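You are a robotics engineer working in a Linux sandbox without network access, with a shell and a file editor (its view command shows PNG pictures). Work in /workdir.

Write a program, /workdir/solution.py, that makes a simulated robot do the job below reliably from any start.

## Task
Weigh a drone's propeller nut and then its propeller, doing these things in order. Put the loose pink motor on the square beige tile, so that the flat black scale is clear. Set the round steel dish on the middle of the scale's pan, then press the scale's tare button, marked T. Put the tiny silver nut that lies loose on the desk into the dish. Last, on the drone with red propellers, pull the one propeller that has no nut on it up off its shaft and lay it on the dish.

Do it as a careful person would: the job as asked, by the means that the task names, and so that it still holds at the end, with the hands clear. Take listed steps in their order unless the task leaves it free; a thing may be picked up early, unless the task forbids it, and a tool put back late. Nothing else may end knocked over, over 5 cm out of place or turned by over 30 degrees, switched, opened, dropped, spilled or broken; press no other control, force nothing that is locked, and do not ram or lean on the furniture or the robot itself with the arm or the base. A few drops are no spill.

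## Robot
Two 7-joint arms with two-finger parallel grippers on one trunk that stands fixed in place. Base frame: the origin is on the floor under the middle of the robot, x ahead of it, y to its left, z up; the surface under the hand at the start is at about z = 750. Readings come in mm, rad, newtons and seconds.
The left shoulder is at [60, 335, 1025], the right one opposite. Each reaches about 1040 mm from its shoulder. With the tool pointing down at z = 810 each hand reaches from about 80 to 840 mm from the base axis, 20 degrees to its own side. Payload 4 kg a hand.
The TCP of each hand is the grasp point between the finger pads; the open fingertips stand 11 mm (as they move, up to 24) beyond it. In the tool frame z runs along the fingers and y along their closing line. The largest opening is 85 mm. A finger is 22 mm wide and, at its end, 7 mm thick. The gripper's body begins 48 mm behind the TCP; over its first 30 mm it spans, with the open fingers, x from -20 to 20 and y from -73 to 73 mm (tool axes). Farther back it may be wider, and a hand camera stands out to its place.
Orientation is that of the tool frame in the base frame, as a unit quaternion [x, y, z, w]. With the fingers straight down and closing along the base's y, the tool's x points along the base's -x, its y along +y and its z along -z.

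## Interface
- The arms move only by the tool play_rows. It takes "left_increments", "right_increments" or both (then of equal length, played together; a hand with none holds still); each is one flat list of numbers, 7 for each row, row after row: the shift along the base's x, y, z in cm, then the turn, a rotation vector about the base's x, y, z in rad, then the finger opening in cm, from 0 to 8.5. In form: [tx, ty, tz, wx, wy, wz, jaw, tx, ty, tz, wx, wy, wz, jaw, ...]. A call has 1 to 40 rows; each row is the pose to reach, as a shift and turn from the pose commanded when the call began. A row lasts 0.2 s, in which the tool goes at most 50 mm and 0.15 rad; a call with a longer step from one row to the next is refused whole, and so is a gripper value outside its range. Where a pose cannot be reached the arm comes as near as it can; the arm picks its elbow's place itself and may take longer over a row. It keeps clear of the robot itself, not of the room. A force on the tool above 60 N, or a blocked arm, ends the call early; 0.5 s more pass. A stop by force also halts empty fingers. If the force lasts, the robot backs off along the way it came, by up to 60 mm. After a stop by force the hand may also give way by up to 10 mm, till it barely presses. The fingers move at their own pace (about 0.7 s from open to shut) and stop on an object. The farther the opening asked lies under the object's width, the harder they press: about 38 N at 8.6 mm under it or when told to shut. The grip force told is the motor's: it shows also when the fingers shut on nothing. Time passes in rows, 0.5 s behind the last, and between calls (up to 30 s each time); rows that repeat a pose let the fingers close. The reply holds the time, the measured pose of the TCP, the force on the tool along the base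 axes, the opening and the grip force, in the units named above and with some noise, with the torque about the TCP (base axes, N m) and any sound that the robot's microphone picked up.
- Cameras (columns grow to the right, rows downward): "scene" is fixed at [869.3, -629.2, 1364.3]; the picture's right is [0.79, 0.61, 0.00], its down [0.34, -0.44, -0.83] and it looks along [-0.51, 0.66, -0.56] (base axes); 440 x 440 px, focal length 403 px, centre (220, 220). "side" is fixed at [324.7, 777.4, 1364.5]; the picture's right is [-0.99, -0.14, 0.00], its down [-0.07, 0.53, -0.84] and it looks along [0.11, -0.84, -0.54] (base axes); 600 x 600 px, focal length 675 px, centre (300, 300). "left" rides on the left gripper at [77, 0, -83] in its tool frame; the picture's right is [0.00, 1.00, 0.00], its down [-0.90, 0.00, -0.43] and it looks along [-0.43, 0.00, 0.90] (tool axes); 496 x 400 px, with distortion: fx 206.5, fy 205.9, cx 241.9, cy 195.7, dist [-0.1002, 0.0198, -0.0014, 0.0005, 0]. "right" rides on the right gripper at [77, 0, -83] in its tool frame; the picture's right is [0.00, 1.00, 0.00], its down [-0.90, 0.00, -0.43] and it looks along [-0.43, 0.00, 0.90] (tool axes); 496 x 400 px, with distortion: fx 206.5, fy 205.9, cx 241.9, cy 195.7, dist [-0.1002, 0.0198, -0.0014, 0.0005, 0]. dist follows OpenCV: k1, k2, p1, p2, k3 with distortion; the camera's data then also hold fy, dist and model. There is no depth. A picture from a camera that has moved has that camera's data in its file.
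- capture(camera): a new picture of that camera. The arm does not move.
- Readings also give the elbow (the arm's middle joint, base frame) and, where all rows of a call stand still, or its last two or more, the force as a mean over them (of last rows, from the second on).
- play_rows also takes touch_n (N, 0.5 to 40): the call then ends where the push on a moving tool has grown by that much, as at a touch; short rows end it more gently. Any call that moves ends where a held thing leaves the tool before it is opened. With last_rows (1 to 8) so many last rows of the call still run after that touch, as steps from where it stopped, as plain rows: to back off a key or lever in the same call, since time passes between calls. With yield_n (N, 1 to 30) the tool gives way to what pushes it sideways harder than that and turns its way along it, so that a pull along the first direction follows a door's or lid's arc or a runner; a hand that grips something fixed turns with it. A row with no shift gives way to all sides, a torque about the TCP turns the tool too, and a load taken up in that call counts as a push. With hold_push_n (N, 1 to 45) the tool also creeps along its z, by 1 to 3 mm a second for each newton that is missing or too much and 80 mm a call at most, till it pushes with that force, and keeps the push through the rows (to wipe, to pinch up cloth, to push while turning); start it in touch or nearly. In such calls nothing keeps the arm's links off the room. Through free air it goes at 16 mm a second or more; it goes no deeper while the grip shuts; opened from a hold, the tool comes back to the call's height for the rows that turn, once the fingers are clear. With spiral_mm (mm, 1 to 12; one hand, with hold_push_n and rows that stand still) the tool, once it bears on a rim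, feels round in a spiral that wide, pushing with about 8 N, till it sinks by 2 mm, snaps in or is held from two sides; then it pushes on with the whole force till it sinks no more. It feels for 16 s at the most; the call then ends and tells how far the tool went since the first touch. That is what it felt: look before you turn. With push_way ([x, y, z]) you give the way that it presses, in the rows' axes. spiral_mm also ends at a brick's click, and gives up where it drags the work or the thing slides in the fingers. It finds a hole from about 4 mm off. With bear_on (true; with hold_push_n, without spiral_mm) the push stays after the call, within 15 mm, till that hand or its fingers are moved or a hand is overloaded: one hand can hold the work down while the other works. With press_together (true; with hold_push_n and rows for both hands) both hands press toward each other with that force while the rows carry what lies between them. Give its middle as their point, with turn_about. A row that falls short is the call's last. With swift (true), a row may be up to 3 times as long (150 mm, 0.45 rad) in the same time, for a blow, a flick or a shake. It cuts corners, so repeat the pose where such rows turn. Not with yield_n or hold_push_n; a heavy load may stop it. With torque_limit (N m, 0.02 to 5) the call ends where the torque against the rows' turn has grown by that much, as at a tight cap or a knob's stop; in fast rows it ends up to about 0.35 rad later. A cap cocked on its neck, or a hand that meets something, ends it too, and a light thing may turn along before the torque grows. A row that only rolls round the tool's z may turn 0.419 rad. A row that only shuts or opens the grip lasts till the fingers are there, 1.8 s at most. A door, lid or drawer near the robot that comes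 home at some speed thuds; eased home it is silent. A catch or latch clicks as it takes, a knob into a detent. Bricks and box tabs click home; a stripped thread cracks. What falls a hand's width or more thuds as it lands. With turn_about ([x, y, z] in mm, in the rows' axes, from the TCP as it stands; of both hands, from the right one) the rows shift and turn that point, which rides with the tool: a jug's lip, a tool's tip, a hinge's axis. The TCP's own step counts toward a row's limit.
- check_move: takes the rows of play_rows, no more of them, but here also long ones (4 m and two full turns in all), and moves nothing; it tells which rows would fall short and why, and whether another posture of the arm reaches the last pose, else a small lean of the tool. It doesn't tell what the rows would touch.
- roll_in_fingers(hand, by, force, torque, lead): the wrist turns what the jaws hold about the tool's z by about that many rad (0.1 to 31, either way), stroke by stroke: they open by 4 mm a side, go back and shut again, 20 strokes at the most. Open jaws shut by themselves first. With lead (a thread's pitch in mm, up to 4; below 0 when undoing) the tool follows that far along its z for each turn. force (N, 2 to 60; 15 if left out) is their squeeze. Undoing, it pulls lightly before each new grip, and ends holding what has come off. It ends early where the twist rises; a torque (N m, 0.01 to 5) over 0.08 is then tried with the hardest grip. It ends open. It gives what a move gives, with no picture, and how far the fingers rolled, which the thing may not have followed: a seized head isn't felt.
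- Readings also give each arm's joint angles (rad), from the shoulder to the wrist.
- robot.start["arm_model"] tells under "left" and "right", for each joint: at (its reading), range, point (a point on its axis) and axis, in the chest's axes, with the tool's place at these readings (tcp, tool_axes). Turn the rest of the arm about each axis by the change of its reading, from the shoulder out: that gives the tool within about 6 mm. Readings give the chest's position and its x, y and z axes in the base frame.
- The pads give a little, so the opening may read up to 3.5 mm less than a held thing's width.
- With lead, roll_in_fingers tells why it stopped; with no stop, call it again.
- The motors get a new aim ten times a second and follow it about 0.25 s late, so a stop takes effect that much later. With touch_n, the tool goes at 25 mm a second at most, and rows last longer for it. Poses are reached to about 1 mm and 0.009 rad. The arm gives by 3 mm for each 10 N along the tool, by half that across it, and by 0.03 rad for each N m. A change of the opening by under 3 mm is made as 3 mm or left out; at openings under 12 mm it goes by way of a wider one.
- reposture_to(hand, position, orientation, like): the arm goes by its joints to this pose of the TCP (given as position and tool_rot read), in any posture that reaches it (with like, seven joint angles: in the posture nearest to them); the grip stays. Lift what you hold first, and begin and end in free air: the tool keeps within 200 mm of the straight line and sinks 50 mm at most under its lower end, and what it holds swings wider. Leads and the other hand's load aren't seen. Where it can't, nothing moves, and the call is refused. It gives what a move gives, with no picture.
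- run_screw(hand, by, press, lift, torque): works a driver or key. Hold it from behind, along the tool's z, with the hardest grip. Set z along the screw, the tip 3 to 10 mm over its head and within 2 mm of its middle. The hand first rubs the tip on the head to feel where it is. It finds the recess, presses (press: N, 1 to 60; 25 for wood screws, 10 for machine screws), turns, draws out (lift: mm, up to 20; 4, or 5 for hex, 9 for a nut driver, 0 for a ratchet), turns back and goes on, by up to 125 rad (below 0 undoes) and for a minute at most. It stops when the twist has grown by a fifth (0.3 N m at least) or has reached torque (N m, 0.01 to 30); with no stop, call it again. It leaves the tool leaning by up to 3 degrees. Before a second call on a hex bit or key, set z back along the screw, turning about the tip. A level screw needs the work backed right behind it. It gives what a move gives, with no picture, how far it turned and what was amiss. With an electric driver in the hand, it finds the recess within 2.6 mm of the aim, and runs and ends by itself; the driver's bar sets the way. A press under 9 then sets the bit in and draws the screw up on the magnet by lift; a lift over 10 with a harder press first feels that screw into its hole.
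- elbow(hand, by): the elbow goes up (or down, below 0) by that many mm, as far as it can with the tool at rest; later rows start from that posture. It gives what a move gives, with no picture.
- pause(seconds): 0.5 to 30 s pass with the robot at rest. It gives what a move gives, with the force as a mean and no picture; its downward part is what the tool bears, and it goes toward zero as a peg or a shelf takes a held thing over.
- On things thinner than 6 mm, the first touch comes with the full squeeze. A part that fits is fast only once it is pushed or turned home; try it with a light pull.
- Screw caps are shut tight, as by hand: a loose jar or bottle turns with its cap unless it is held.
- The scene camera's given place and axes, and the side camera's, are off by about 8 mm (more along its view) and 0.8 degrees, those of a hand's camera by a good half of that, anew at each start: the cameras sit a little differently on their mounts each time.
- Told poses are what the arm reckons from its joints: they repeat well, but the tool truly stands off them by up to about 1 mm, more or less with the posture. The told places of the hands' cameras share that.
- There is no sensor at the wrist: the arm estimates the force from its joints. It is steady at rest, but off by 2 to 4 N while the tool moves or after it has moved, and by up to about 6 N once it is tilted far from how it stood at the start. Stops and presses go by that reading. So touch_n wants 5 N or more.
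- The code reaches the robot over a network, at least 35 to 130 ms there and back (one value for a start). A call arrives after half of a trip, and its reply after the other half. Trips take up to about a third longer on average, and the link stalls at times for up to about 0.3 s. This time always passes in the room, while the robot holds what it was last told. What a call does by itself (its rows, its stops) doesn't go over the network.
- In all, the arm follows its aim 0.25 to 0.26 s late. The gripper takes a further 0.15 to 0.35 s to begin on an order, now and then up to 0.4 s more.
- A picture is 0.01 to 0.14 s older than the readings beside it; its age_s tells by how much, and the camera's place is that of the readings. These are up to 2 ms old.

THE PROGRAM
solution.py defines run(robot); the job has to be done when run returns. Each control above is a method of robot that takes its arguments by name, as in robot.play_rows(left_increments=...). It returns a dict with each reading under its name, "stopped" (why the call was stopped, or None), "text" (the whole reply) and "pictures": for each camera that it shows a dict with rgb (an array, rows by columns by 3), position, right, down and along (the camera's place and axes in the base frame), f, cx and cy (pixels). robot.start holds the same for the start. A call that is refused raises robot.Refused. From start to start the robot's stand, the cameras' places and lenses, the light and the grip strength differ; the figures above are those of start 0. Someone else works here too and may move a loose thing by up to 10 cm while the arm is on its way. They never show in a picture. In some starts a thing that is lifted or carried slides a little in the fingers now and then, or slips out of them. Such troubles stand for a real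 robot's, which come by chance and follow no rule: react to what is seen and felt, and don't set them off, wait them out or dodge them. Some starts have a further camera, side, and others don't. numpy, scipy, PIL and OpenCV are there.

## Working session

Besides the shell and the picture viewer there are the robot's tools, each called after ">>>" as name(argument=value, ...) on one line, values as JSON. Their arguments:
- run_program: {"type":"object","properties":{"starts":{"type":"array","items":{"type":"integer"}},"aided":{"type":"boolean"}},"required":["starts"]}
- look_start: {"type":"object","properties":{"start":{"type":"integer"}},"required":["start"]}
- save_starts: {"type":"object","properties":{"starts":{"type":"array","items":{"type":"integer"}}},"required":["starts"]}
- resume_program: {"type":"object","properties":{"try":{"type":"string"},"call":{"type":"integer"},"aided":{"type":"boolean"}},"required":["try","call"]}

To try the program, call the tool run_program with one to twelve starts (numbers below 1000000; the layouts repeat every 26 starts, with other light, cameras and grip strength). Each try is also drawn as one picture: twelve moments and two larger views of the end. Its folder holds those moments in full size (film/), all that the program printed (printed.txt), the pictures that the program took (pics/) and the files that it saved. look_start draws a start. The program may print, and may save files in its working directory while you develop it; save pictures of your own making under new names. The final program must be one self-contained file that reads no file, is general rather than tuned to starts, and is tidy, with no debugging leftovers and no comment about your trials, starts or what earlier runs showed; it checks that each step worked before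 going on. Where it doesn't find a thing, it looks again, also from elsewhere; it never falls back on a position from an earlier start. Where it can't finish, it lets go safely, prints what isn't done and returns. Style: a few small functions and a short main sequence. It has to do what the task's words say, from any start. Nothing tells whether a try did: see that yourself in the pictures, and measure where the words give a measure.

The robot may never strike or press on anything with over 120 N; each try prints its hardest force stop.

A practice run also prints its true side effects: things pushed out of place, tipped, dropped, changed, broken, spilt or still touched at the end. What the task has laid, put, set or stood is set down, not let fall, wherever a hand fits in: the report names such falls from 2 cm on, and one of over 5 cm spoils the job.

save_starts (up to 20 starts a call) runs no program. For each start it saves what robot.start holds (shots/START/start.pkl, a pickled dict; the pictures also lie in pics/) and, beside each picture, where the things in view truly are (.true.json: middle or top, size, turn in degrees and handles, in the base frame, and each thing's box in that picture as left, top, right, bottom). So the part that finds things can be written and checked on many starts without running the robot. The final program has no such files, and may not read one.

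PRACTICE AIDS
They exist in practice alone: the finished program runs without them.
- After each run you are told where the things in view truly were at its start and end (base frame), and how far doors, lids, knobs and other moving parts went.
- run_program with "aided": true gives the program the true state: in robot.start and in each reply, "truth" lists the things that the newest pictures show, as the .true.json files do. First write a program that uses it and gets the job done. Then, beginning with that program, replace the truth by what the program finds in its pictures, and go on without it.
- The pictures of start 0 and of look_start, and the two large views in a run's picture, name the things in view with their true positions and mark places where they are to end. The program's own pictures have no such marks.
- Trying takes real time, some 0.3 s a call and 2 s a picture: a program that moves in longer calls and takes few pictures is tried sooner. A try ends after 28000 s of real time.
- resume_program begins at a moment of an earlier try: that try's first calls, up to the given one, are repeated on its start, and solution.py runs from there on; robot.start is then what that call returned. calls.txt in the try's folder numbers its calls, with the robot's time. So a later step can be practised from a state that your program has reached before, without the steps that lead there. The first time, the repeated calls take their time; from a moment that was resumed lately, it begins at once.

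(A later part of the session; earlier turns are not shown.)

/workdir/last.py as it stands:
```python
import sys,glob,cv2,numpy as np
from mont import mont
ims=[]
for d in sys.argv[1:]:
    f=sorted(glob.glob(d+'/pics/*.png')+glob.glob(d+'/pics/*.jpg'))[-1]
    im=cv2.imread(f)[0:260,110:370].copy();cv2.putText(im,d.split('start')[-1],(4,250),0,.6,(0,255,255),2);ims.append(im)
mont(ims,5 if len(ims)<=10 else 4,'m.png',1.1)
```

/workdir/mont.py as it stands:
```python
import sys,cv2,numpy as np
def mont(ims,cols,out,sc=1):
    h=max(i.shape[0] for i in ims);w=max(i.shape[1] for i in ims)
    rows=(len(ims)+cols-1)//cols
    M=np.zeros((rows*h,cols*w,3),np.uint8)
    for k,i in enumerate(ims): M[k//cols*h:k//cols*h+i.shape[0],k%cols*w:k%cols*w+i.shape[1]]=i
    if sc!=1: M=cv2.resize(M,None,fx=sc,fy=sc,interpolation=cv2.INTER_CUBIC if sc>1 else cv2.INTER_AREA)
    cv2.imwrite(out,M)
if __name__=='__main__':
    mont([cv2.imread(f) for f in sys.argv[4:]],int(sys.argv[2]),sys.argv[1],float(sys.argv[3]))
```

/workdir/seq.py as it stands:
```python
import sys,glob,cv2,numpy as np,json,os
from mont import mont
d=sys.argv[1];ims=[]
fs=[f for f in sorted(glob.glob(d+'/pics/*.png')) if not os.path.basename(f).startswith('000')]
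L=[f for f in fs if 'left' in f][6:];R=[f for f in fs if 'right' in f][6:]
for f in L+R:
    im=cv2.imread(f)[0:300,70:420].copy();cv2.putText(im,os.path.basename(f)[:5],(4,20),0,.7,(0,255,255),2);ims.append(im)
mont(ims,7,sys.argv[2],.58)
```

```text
truly, at the start (base frame, mm): spare 2306 motor middle [390.0, 50.0, 774.0], turned -90.0 degrees; ceramic charging tile top [750.0, -10.0, 756.0], turned -90.0 degrees; parts dish middle [380.0, 240.0, 762.0], turned -90.0 degrees; kitchen scale pan top [398.0, 50.0, 768.0], turned -90.0 degrees; kitchen scale tare button middle [294.0, -5.0, 769.0], slid to -0.0 (shut 0.0, open 2.0); propeller nut middle [410.0, -100.0, 754.0], turned -90.0 degrees; nut dish top [380.0, 240.0, 757.0], turned -90.0 degrees; red drone nose starboard motor middle [365.0, -241.0, 776.0], turned to 0.0 degrees (shut 0.0, open 360.0); propeller nut middle [497.0, -263.0, 794.0], turned -90.0 degrees; red tail starboard propeller middle [494.0, -251.0, 786.0], turned -90.0 degrees; red drone tail starboard motor middle [497.0, -263.0, 776.0], turned to -0.3 degrees (shut 0.0, open 360.0); red drone nose strap tab middle [426.0, -303.0, 796.0], turned to -0.0 degrees (shut 0.0, open 70.0); red drone power socket middle [515.0, -351.0, 807.0], turned to 8.0 degrees (shut -15.0, open 45.0); tied strap bundle middle [481.0, -203.0, 770.0], turned -88.0 degrees; yellow battery middle [545.0, 150.0, 768.0], turned -90.0 degrees; red drone nose battery strap middle [422.0, -328.0, 790.0], slid to -0.0 (shut -3.0, open 3.0)
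truly, at the end (base frame, mm): spare 2306 motor middle [749.0, -20.0, 762.0], turned 1.0 degrees; ceramic charging tile top [750.0, -10.0, 756.0], turned -90.0 degrees; parts dish middle [399.0, 53.0, 780.0], turned -90.0 degrees; kitchen scale pan top [398.0, 50.0, 768.0], turned -90.0 degrees; kitchen scale tare button middle [294.0, -5.0, 769.0], slid to -0.0 (shut 0.0, open 2.0); propeller nut middle [399.0, 54.0, 779.0], turned -89.0 degrees; nut dish top [399.0, 53.0, 775.0], turned -90.0 degrees; red drone nose starboard motor middle [366.0, -240.0, 776.0], turned to -0.9 degrees (shut 0.0, open 360.0); red drone tail strap tab middle [457.0, -385.0, 797.0], turned to -0.0 degrees (shut 0.0, open 70.0); red drone tail battery strap middle [461.0, -360.0, 792.0], slid to 0.0 (shut -3.0, open 3.0); propeller nut middle [467.0, -440.0, 793.0], turned -90.0 degrees; red drone power socket middle [515.0, -351.0, 807.0], turned to 8.0 degrees (shut -15.0, open 45.0); propeller nut middle [373.0, -474.0, 795.0], turned -90.0 degrees; red drone nose battery strap middle [422.0, -327.0, 790.0], slid to -0.0 (shut -3.0, open 3.0); red tail port propeller middle [463.0, -429.0, 786.0], turned -90.0 degrees; propeller nut middle [335.0, -418.0, 793.0], turned -90.0 degrees
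truly, parts that move: kitchen scale tare button slides from 0 (shut) to 2 (open) mm: -0 at the start, -0 to 1.5 on the way, -0 at the end; red drone nose starboard motor turns from 0 (shut) to 360 (open) degrees: 0 at the start, -1.8 to 0.1 on the way, -0.9 at the end; red drone tail starboard motor turns from 0 (shut) to 360 (open) degrees: -0.3 at the start, -0.3 to 0.9 on the way, 0.9 at the end; red drone nose strap tab turns from 0 (shut) to 70 (open) degrees: -0 at the start, -0 to -0 on the way, -0 at the end; red drone power socket turns from -15 (shut) to 45 (open) degrees: 8 at the start, 8 to 8 on the way, 8 at the end; red drone nose battery strap slides from -3 (shut) to 3 (open) mm: -0 at the start, -0 to -0 on the way, -0 at the end; red drone tail strap tab turns from 0 (shut) to 70 (open) degrees: -0 at the start, -0 to -0 on the way, -0 at the end; red drone tail battery strap slides from -3 (shut) to 3 (open) mm: -0 at the start, -0 to -0 on the way, 0 at the end

start 120: the program ran to its end; ended at 359 s after 163 calls; force stops 0; side effects: none; picture: runs/032_start120/film.png
truly, at the start (base frame, mm): spare 2306 motor middle [440.0, 50.0, 774.0], turned -90.0 degrees; ceramic charging tile top [800.0, -10.0, 756.0], turned -90.0 degrees; parts dish middle [430.0, 240.0, 762.0], turned -90.0 degrees; kitchen scale pan top [448.0, 50.0, 768.0], turned -90.0 degrees; kitchen scale tare button middle [344.0, -5.0, 769.0], slid to -0.0 (shut 0.0, open 2.0); propeller nut middle [460.0, -100.0, 754.0], turned -90.0 degrees; nut dish top [430.0, 240.0, 757.0], turned -90.0 degrees; red drone nose starboard motor middle [415.0, -241.0, 776.0], turned to 0.0 degrees (shut 0.0, open 360.0); red drone nose strap tab middle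 [477.0, -303.0, 796.0], turned to -0.0 degrees (shut 0.0, open 70.0); propeller nut middle [547.0, -263.0, 794.0], turned -90.0 degrees; red drone nose battery strap middle [472.0, -328.0, 790.0], slid to -0.0 (shut -3.0, open 3.0); red nose starboard propeller middle [408.0, -250.0, 786.0], turned -90.0 degrees; red tail starboard propeller middle [544.0, -251.0, 786.0], turned -90.0 degrees; red drone power socket middle [565.0, -351.0, 807.0], turned to 8.0 degrees (shut -15.0, open 45.0); red drone tail battery strap middle [511.0, -360.0, 792.0], slid to -0.0 (shut -3.0, open 3.0); red drone tail starboard motor middle [547.0, -263.0, 776.0], turned to -0.3 degrees (shut 0.0, open 360.0)
truly, at the end (base frame, mm): spare 2306 motor middle [801.0, -21.0, 762.0], turned -1.0 degrees; ceramic charging tile top [800.0, -10.0, 756.0], turned -90.0 degrees; parts dish middle [449.0, 53.0, 780.0], turned -89.0 degrees; kitchen scale pan top [448.0, 50.0, 768.0], turned -90.0 degrees; kitchen scale tare button middle [344.0, -5.0, 769.0], slid to -0.0 (shut 0.0, open 2.0); propeller nut middle [450.0, 53.0, 779.0], turned -89.0 degrees; nut dish top [449.0, 53.0, 775.0], turned -89.0 degrees; red drone nose starboard motor middle [416.0, -240.0, 776.0], turned to -0.2 degrees (shut 0.0, open 360.0); propeller nut middle [385.0, -418.0, 793.0], turned -88.0 degrees; propeller nut middle [423.0, -474.0, 795.0], turned -90.0 degrees; red nose port propeller middle [390.0, -429.0, 785.0], turned -88.0 degrees; red drone tail strap tab middle [507.0, -384.0, 797.0], turned to -0.0 degrees (shut 0.0, open 70.0); amber nose starboard propeller middle [428.0, -462.0, 788.0], turned -90.0 degrees; red drone nose battery strap middle [473.0, -327.0, 790.0], slid to -0.0 (shut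 -3.0, open 3.0); red drone nose port motor middle [385.0, -418.0, 775.0], turned to 1.8 degrees (shut 0.0, open 360.0); red drone tail battery strap middle [511.0, -359.0, 792.0], slid to 0.0 (shut -3.0, open 3.0)
truly, parts that move: kitchen scale tare button slides from 0 (shut) to 2 (open) mm: -0 at the start, -0 to 1.5 on the way, -0 at the end; red drone nose starboard motor turns from 0 (shut) to 360 (open) degrees: 0 at the start, -0.2 to 6.5 on the way, -0.2 at the end; red drone nose strap tab turns from 0 (shut) to 70 (open) degrees: -0 at the start, -0 to -0 on the way, -0 at the end; red drone nose battery strap slides from -3 (shut) to 3 (open) mm: -0 at the start, -0 to -0 on the way, -0 at the end; red drone power socket turns from -15 (shut) to 45 (open) degrees: 8 at the start, 8 to 8 on the way, 8 at the end; red drone tail battery strap slides from -3 (shut) to 3 (open) mm: -0 at the start, -0 to -0 on the way, 0 at the end; red drone tail starboard motor turns from 0 (shut) to 360 (open) degrees: -0.3 at the start, -0.3 to 3 on the way, 3 at the end; red drone tail strap tab turns from 0 (shut) to 70 (open) degrees: -0 at the start, -0 to -0 on the way, -0 at the end

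start 121: the program ran to its end; ended at 409 s after 179 calls; force stops 0; side effects: none; picture: runs/032_start121/film.png
truly, at the start (base frame, mm): spare 2306 motor middle [390.0, 100.0, 774.0], turned -90.0 degrees; ceramic charging tile top [750.0, 40.0, 756.0], turned -90.0 degrees; parts dish middle [380.0, 290.0, 762.0], turned -90.0 degrees; kitchen scale pan top [398.0, 100.0, 768.0], turned -90.0 degrees; kitchen scale tare button middle [294.0, 45.0, 769.0], slid to -0.0 (shut 0.0, open 2.0); propeller nut middle [410.0, -50.0, 754.0], turned -90.0 degrees; nut dish top [380.0, 290.0, 757.0], turned -90.0 degrees; red drone nose starboard motor middle [365.0, -191.0, 776.0], turned to 0.0 degrees (shut 0.0, open 360.0); propeller nut middle [497.0, -213.0, 794.0], turned -90.0 degrees; red tail starboard propeller middle [494.0, -201.0, 786.0], turned -90.0 degrees; red drone power socket middle [515.0, -301.0, 807.0], turned to 8.0 degrees (shut -15.0, open 45.0); red drone tail starboard motor middle [497.0, -213.0, 776.0], turned to -0.3 degrees (shut 0.0, open 360.0); red drone nose strap tab middle [427.0, -253.0, 796.0], turned to -0.0 degrees (shut 0.0, open 70.0); tied strap bundle middle [481.0, -153.0, 770.0], turned -88.0 degrees; yellow battery middle [545.0, 200.0, 768.0], turned -90.0 degrees; second speaker middle [678.0, -100.0, 837.0], turned -86.0 degrees
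truly, at the end (base frame, mm): spare 2306 motor middle [753.0, 30.0, 762.0], turned 28.0 degrees; ceramic charging tile top [750.0, 40.0, 756.0], turned -90.0 degrees; parts dish middle [398.0, 104.0, 780.0], turned -89.0 degrees; kitchen scale pan top [398.0, 100.0, 768.0], turned -90.0 degrees; kitchen scale tare button middle [294.0, 45.0, 769.0], slid to -0.0 (shut 0.0, open 2.0); propeller nut middle [398.0, 104.0, 779.0], turned -89.0 degrees; nut dish top [398.0, 104.0, 775.0], turned -89.0 degrees; red drone nose starboard motor middle [365.0, -189.0, 776.0], turned to -0.3 degrees (shut 0.0, open 360.0); propeller nut middle [373.0, -424.0, 795.0], turned -90.0 degrees; propeller nut middle [467.0, -389.0, 793.0], turned -90.0 degrees; red drone tail strap tab middle [456.0, -334.0, 797.0], turned to -0.0 degrees (shut 0.0, open 70.0); amber drone nose strap tab middle [434.0, -507.0, 810.0], turned to -0.0 degrees (shut 0.0, open 70.0); amber nose starboard propeller middle [377.0, -412.0, 788.0], turned -90.0 degrees; red tail port propeller middle [462.0, -378.0, 785.0], turned -90.0 degrees; propeller nut middle [506.0, -447.0, 795.0], turned -90.0 degrees; propeller nut middle [334.0, -367.0, 793.0], turned -88.0 degrees
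truly, parts that move: kitchen scale tare button slides from 0 (shut) to 2 (open) mm: -0 at the start, -0 to 1.5 on the way, -0 at the end; red drone nose starboard motor turns from 0 (shut) to 360 (open) degrees: 0 at the start, -1.1 to 4.7 on the way, -0.3 at the end; red drone power socket turns from -15 (shut) to 45 (open) degrees: 8 at the start, 8 to 8 on the way, 8 at the end; red drone tail starboard motor turns from 0 (shut) to 360 (open) degrees: -0.3 at the start, -0.3 to 2.9 on the way, 2.9 at the end; red drone nose strap tab turns from 0 (shut) to 70 (open) degrees: -0 at the start, -0 to -0 on the way, -0 at the end; red drone tail strap tab turns from 0 (shut) to 70 (open) degrees: -0 at the start, -0 to -0 on the way, -0 at the end; amber drone nose strap tab turns from 0 (shut) to 70 (open) degrees: -0 at the start, -0 to -0 on the way, -0 at the end; spare 2306 motor bell turns from 0 (shut) to 360 (open) degrees: 0 at the start, -1.3 to 0.4 on the way, 0.4 at the end
```

```bash
cd /workdir && cat runs/032*/printed.txt; python last.py runs/032*; python seq.py runs/032_start112 m1.png; python seq.py runs/032_start118 m2.png; python seq.py runs/032_start121 m3.png; for s in 112 118 121; do echo $s; awk '{printf "%s%s ", substr($4,1,2)=="pl"?"":substr($4,1,2), substr($4,1,2)=="pl"?sprintf("%.1f",$2-p):""; p=$2}' runs/032_start$s/calls.txt; echo; done; cmp solution.py runs/032_start121/solution.py && echo same
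```

```text
112
4.2 2.3 re 4.1 2.5 re 0.8 4.1 ca 2.2 ca 2.6 ca 2.8 ca 2.2 ca 2.4 ca 3.9 1.2 ca 12.6 3.0 ca ch ch ch 3.2 4.4 ca 6.3 0.7 2.3 1.4 3.5 5.1 1.9 1.8 1.5 1.4 1.6 ca 1.6 ca 9.1 2.3 ca 8.2 1.8 3.5 ca ch ch ch 4.4 3.4 ca 7.3 0.8 1.6 1.7 1.4 1.8 4.4 2.2 ca 6.1 1.7 2.8 ca 4.3 1.5 ca ch ch ch 4.3 3.4 ca 7.9 0.8 1.6 2.3 2.8 4.3 1.4 1.6 1.3 1.9 4.4 ca 8.8 1.3 ca 1.4 4.0 ca 5.9 4.1 7.6 3.3 0.8 1.6 4.2 2.2 ca 6.0 3.1 re 0.7 4.2 ca 2.2 ca 2.6 ca 2.8 ca 2.2 ca 2.4 ca 5.7 3.2 ca 6.7 1.5 5.5 ca ch ch ch ch 1.3 3.4 2.0 ca 8.5 0.8 2.0 2.6 2.1 4.8 1.4 1.6 1.5 1.5 3.6 ca 1.6 2.5 ca 2.0 1.0 ca 7.0 2.3 4.5 ca ch ch ch 3.1 2.1 ca 5.9 0.8 1.6 2.1 3.2 4.5 1.4 1.5 1.6 1.5 3.2 ca 1.6 2.4 ca 2.3 re 1.3 3.2 re 
118
1.2 4.2 re 0.7 4.1 re 0.7 4.2 ca 2.2 ca 2.5 ca 2.8 ca 2.4 ca 2.4 ca 3.6 1.2 ca 12.1 3.0 ca ch ch ch 3.0 4.4 ca 6.3 0.8 2.2 1.1 3.6 5.2 1.9 1.7 1.5 1.4 1.5 ca 1.5 ca 9.0 2.2 ca 8.0 1.7 3.6 ca ch ch ch 4.4 3.3 ca 1.3 1.3 1.5 4.3 2.2 ca 5.9 1.9 2.8 ca 4.3 1.5 ca ch ch ch 4.3 3.4 ca 7.6 0.7 1.8 2.3 2.0 4.6 1.8 1.5 1.4 1.4 4.4 ca 8.6 1.3 ca 1.2 4.0 ca 6.1 4.1 7.4 3.4 0.8 1.5 4.2 2.2 ca 6.4 3.0 re 0.8 4.1 ca 2.2 ca 2.7 ca 2.8 ca 2.1 ca 2.4 ca 5.4 3.2 ca 6.5 1.7 5.5 ca ch ch ch ch 1.3 3.5 2.0 ca 8.4 0.7 2.0 2.5 2.2 4.6 1.4 1.5 1.6 1.4 3.6 ca 1.6 2.4 ca 1.9 1.0 ca 6.6 2.3 4.4 ca ch ch ch 3.3 2.0 ca 5.9 0.8 1.7 2.2 3.1 4.5 1.5 1.6 1.5 1.5 3.2 ca 1.6 2.4 ca 2.2 re 2.0 4.0 re 
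121
1.3 4.2 re 0.8 4.3 re 0.8 4.3 ca 2.3 ca 2.6 ca 2.8 ca 2.5 ca 2.5 ca 4.0 1.2 ca 12.6 3.0 ca ch ch ch 3.2 4.7 ca 1.7 1.7 1.2 3.4 ca 4.3 3.1 ca 6.2 ca ch ch ch 3.2 4.5 ca 6.4 1.4 2.3 1.5 4.0 5.3 1.9 1.8 1.7 1.4 1.7 ca 1.6 ca 9.2 2.4 ca 9.0 1.8 3.7 ca ch ch ch 4.5 3.4 ca 7.6 0.8 1.8 2.5 2.4 5.0 1.7 1.8 1.5 1.5 4.5 ca 9.3 1.4 ca 1.7 4.0 ca 6.3 4.2 7.5 3.6 0.8 1.8 4.2 2.3 ca 6.8 3.0 re 0.8 4.3 ca 2.3 ca 2.7 ca 2.9 ca 2.3 ca 2.5 ca 5.9 3.3 ca 6.5 1.8 4.9 ca ch ch ch ch 3.8 2.4 ca 8.5 0.8 2.2 2.6 2.3 4.2 1.5 1.7 1.6 1.5 3.6 ca 1.7 2.5 ca 2.0 1.1 ca 6.8 2.4 4.5 ca ch ch ch 3.2 2.1 ca 6.2 0.8 2.0 2.3 3.3 4.4 1.7 1.6 1.6 1.6 3.2 ca 1.6 2.5 ca 2.4 re 2.2 4.0 re 
same
```

View /workdir/m.png

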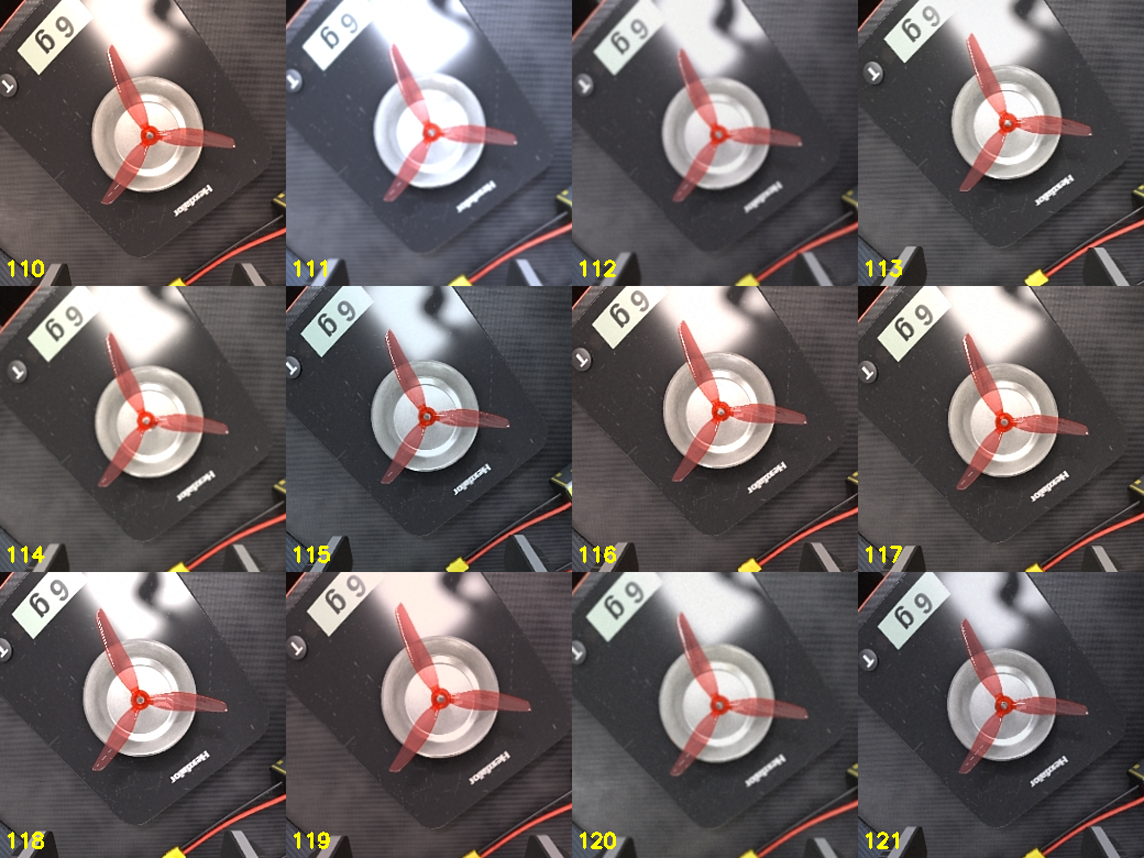

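View /workdir/m1.png

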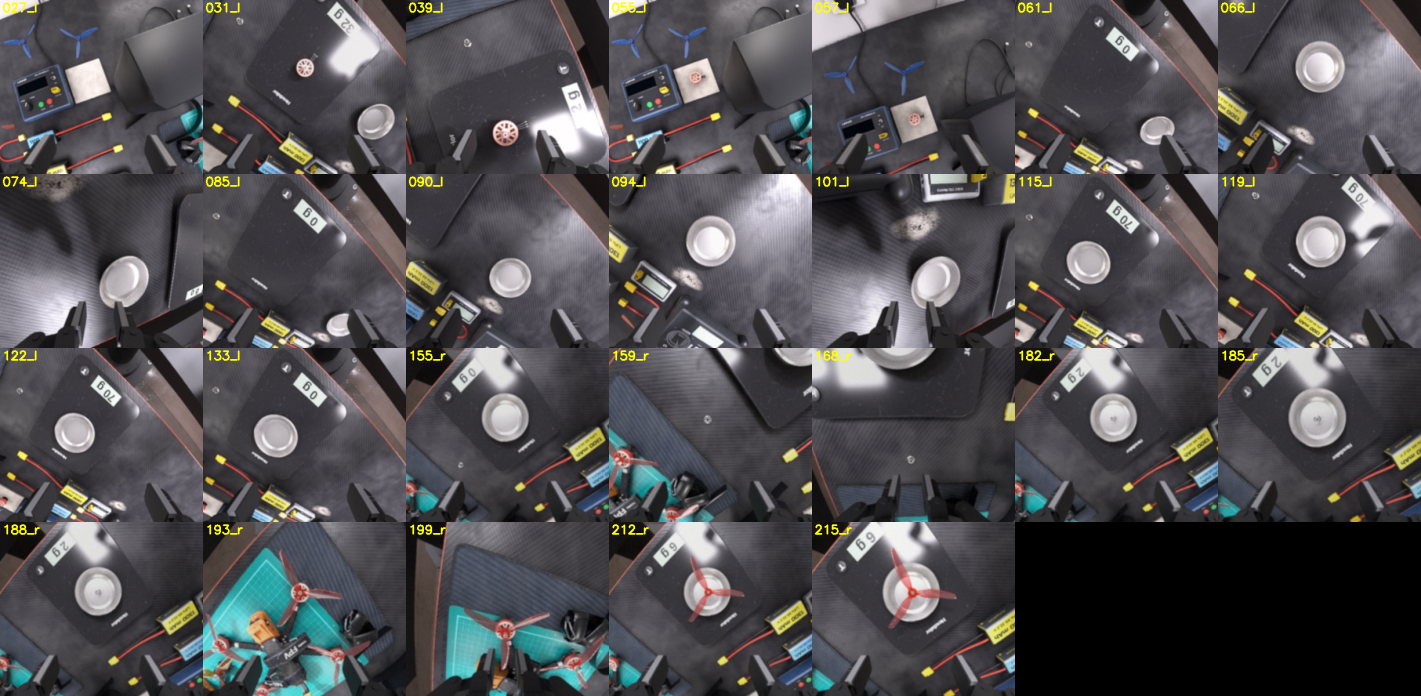

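View /workdir/m2.png

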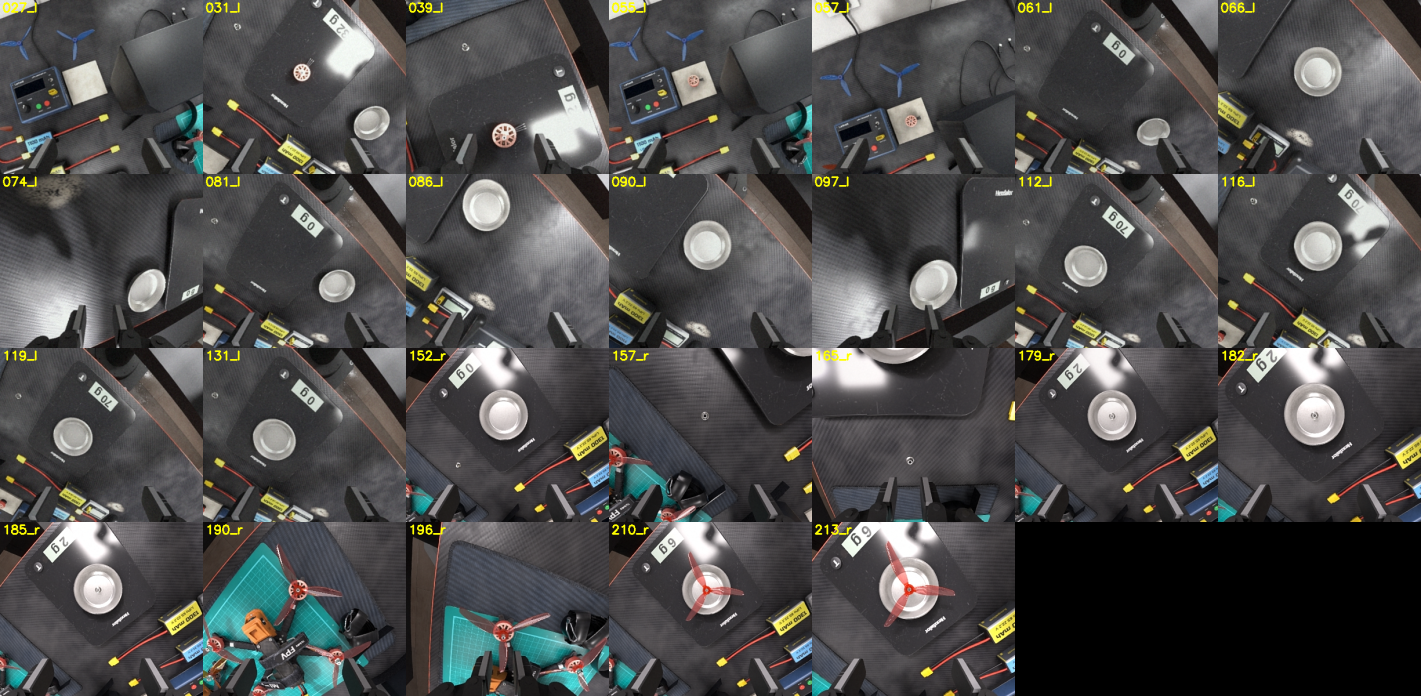

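View /workdir/m3.png

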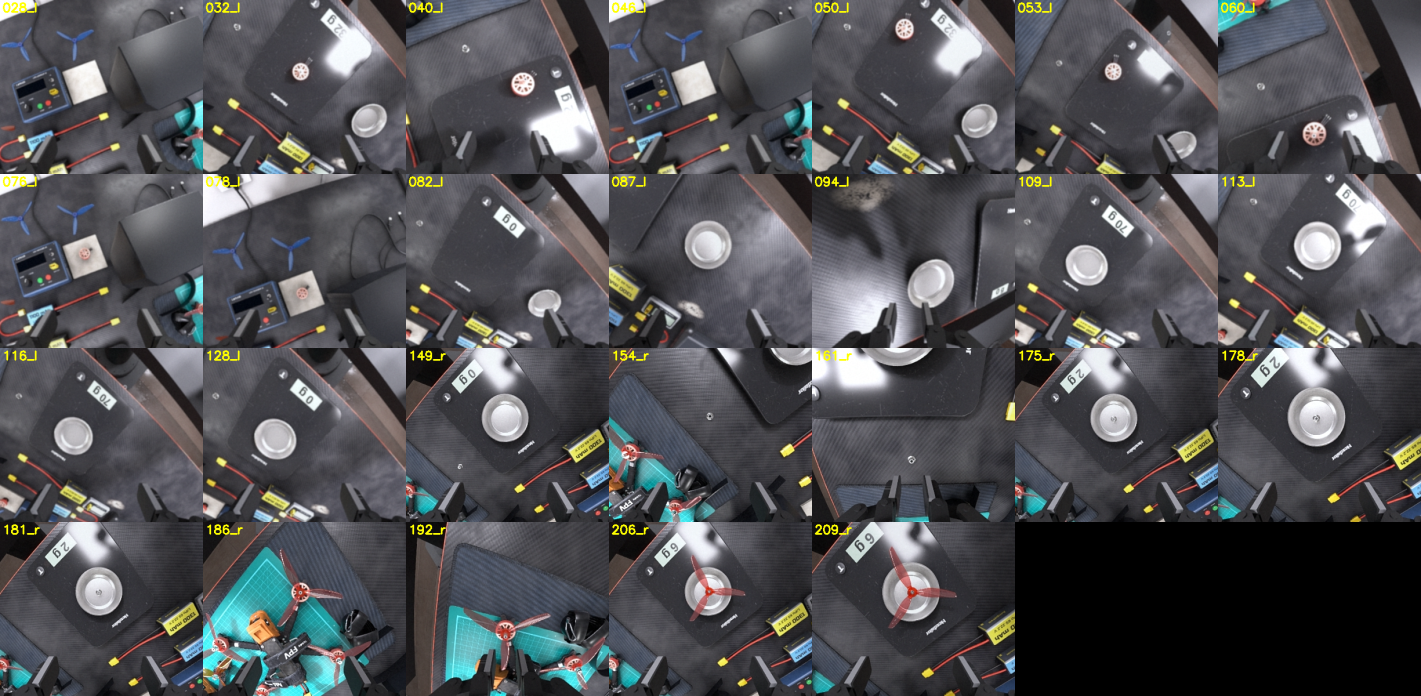

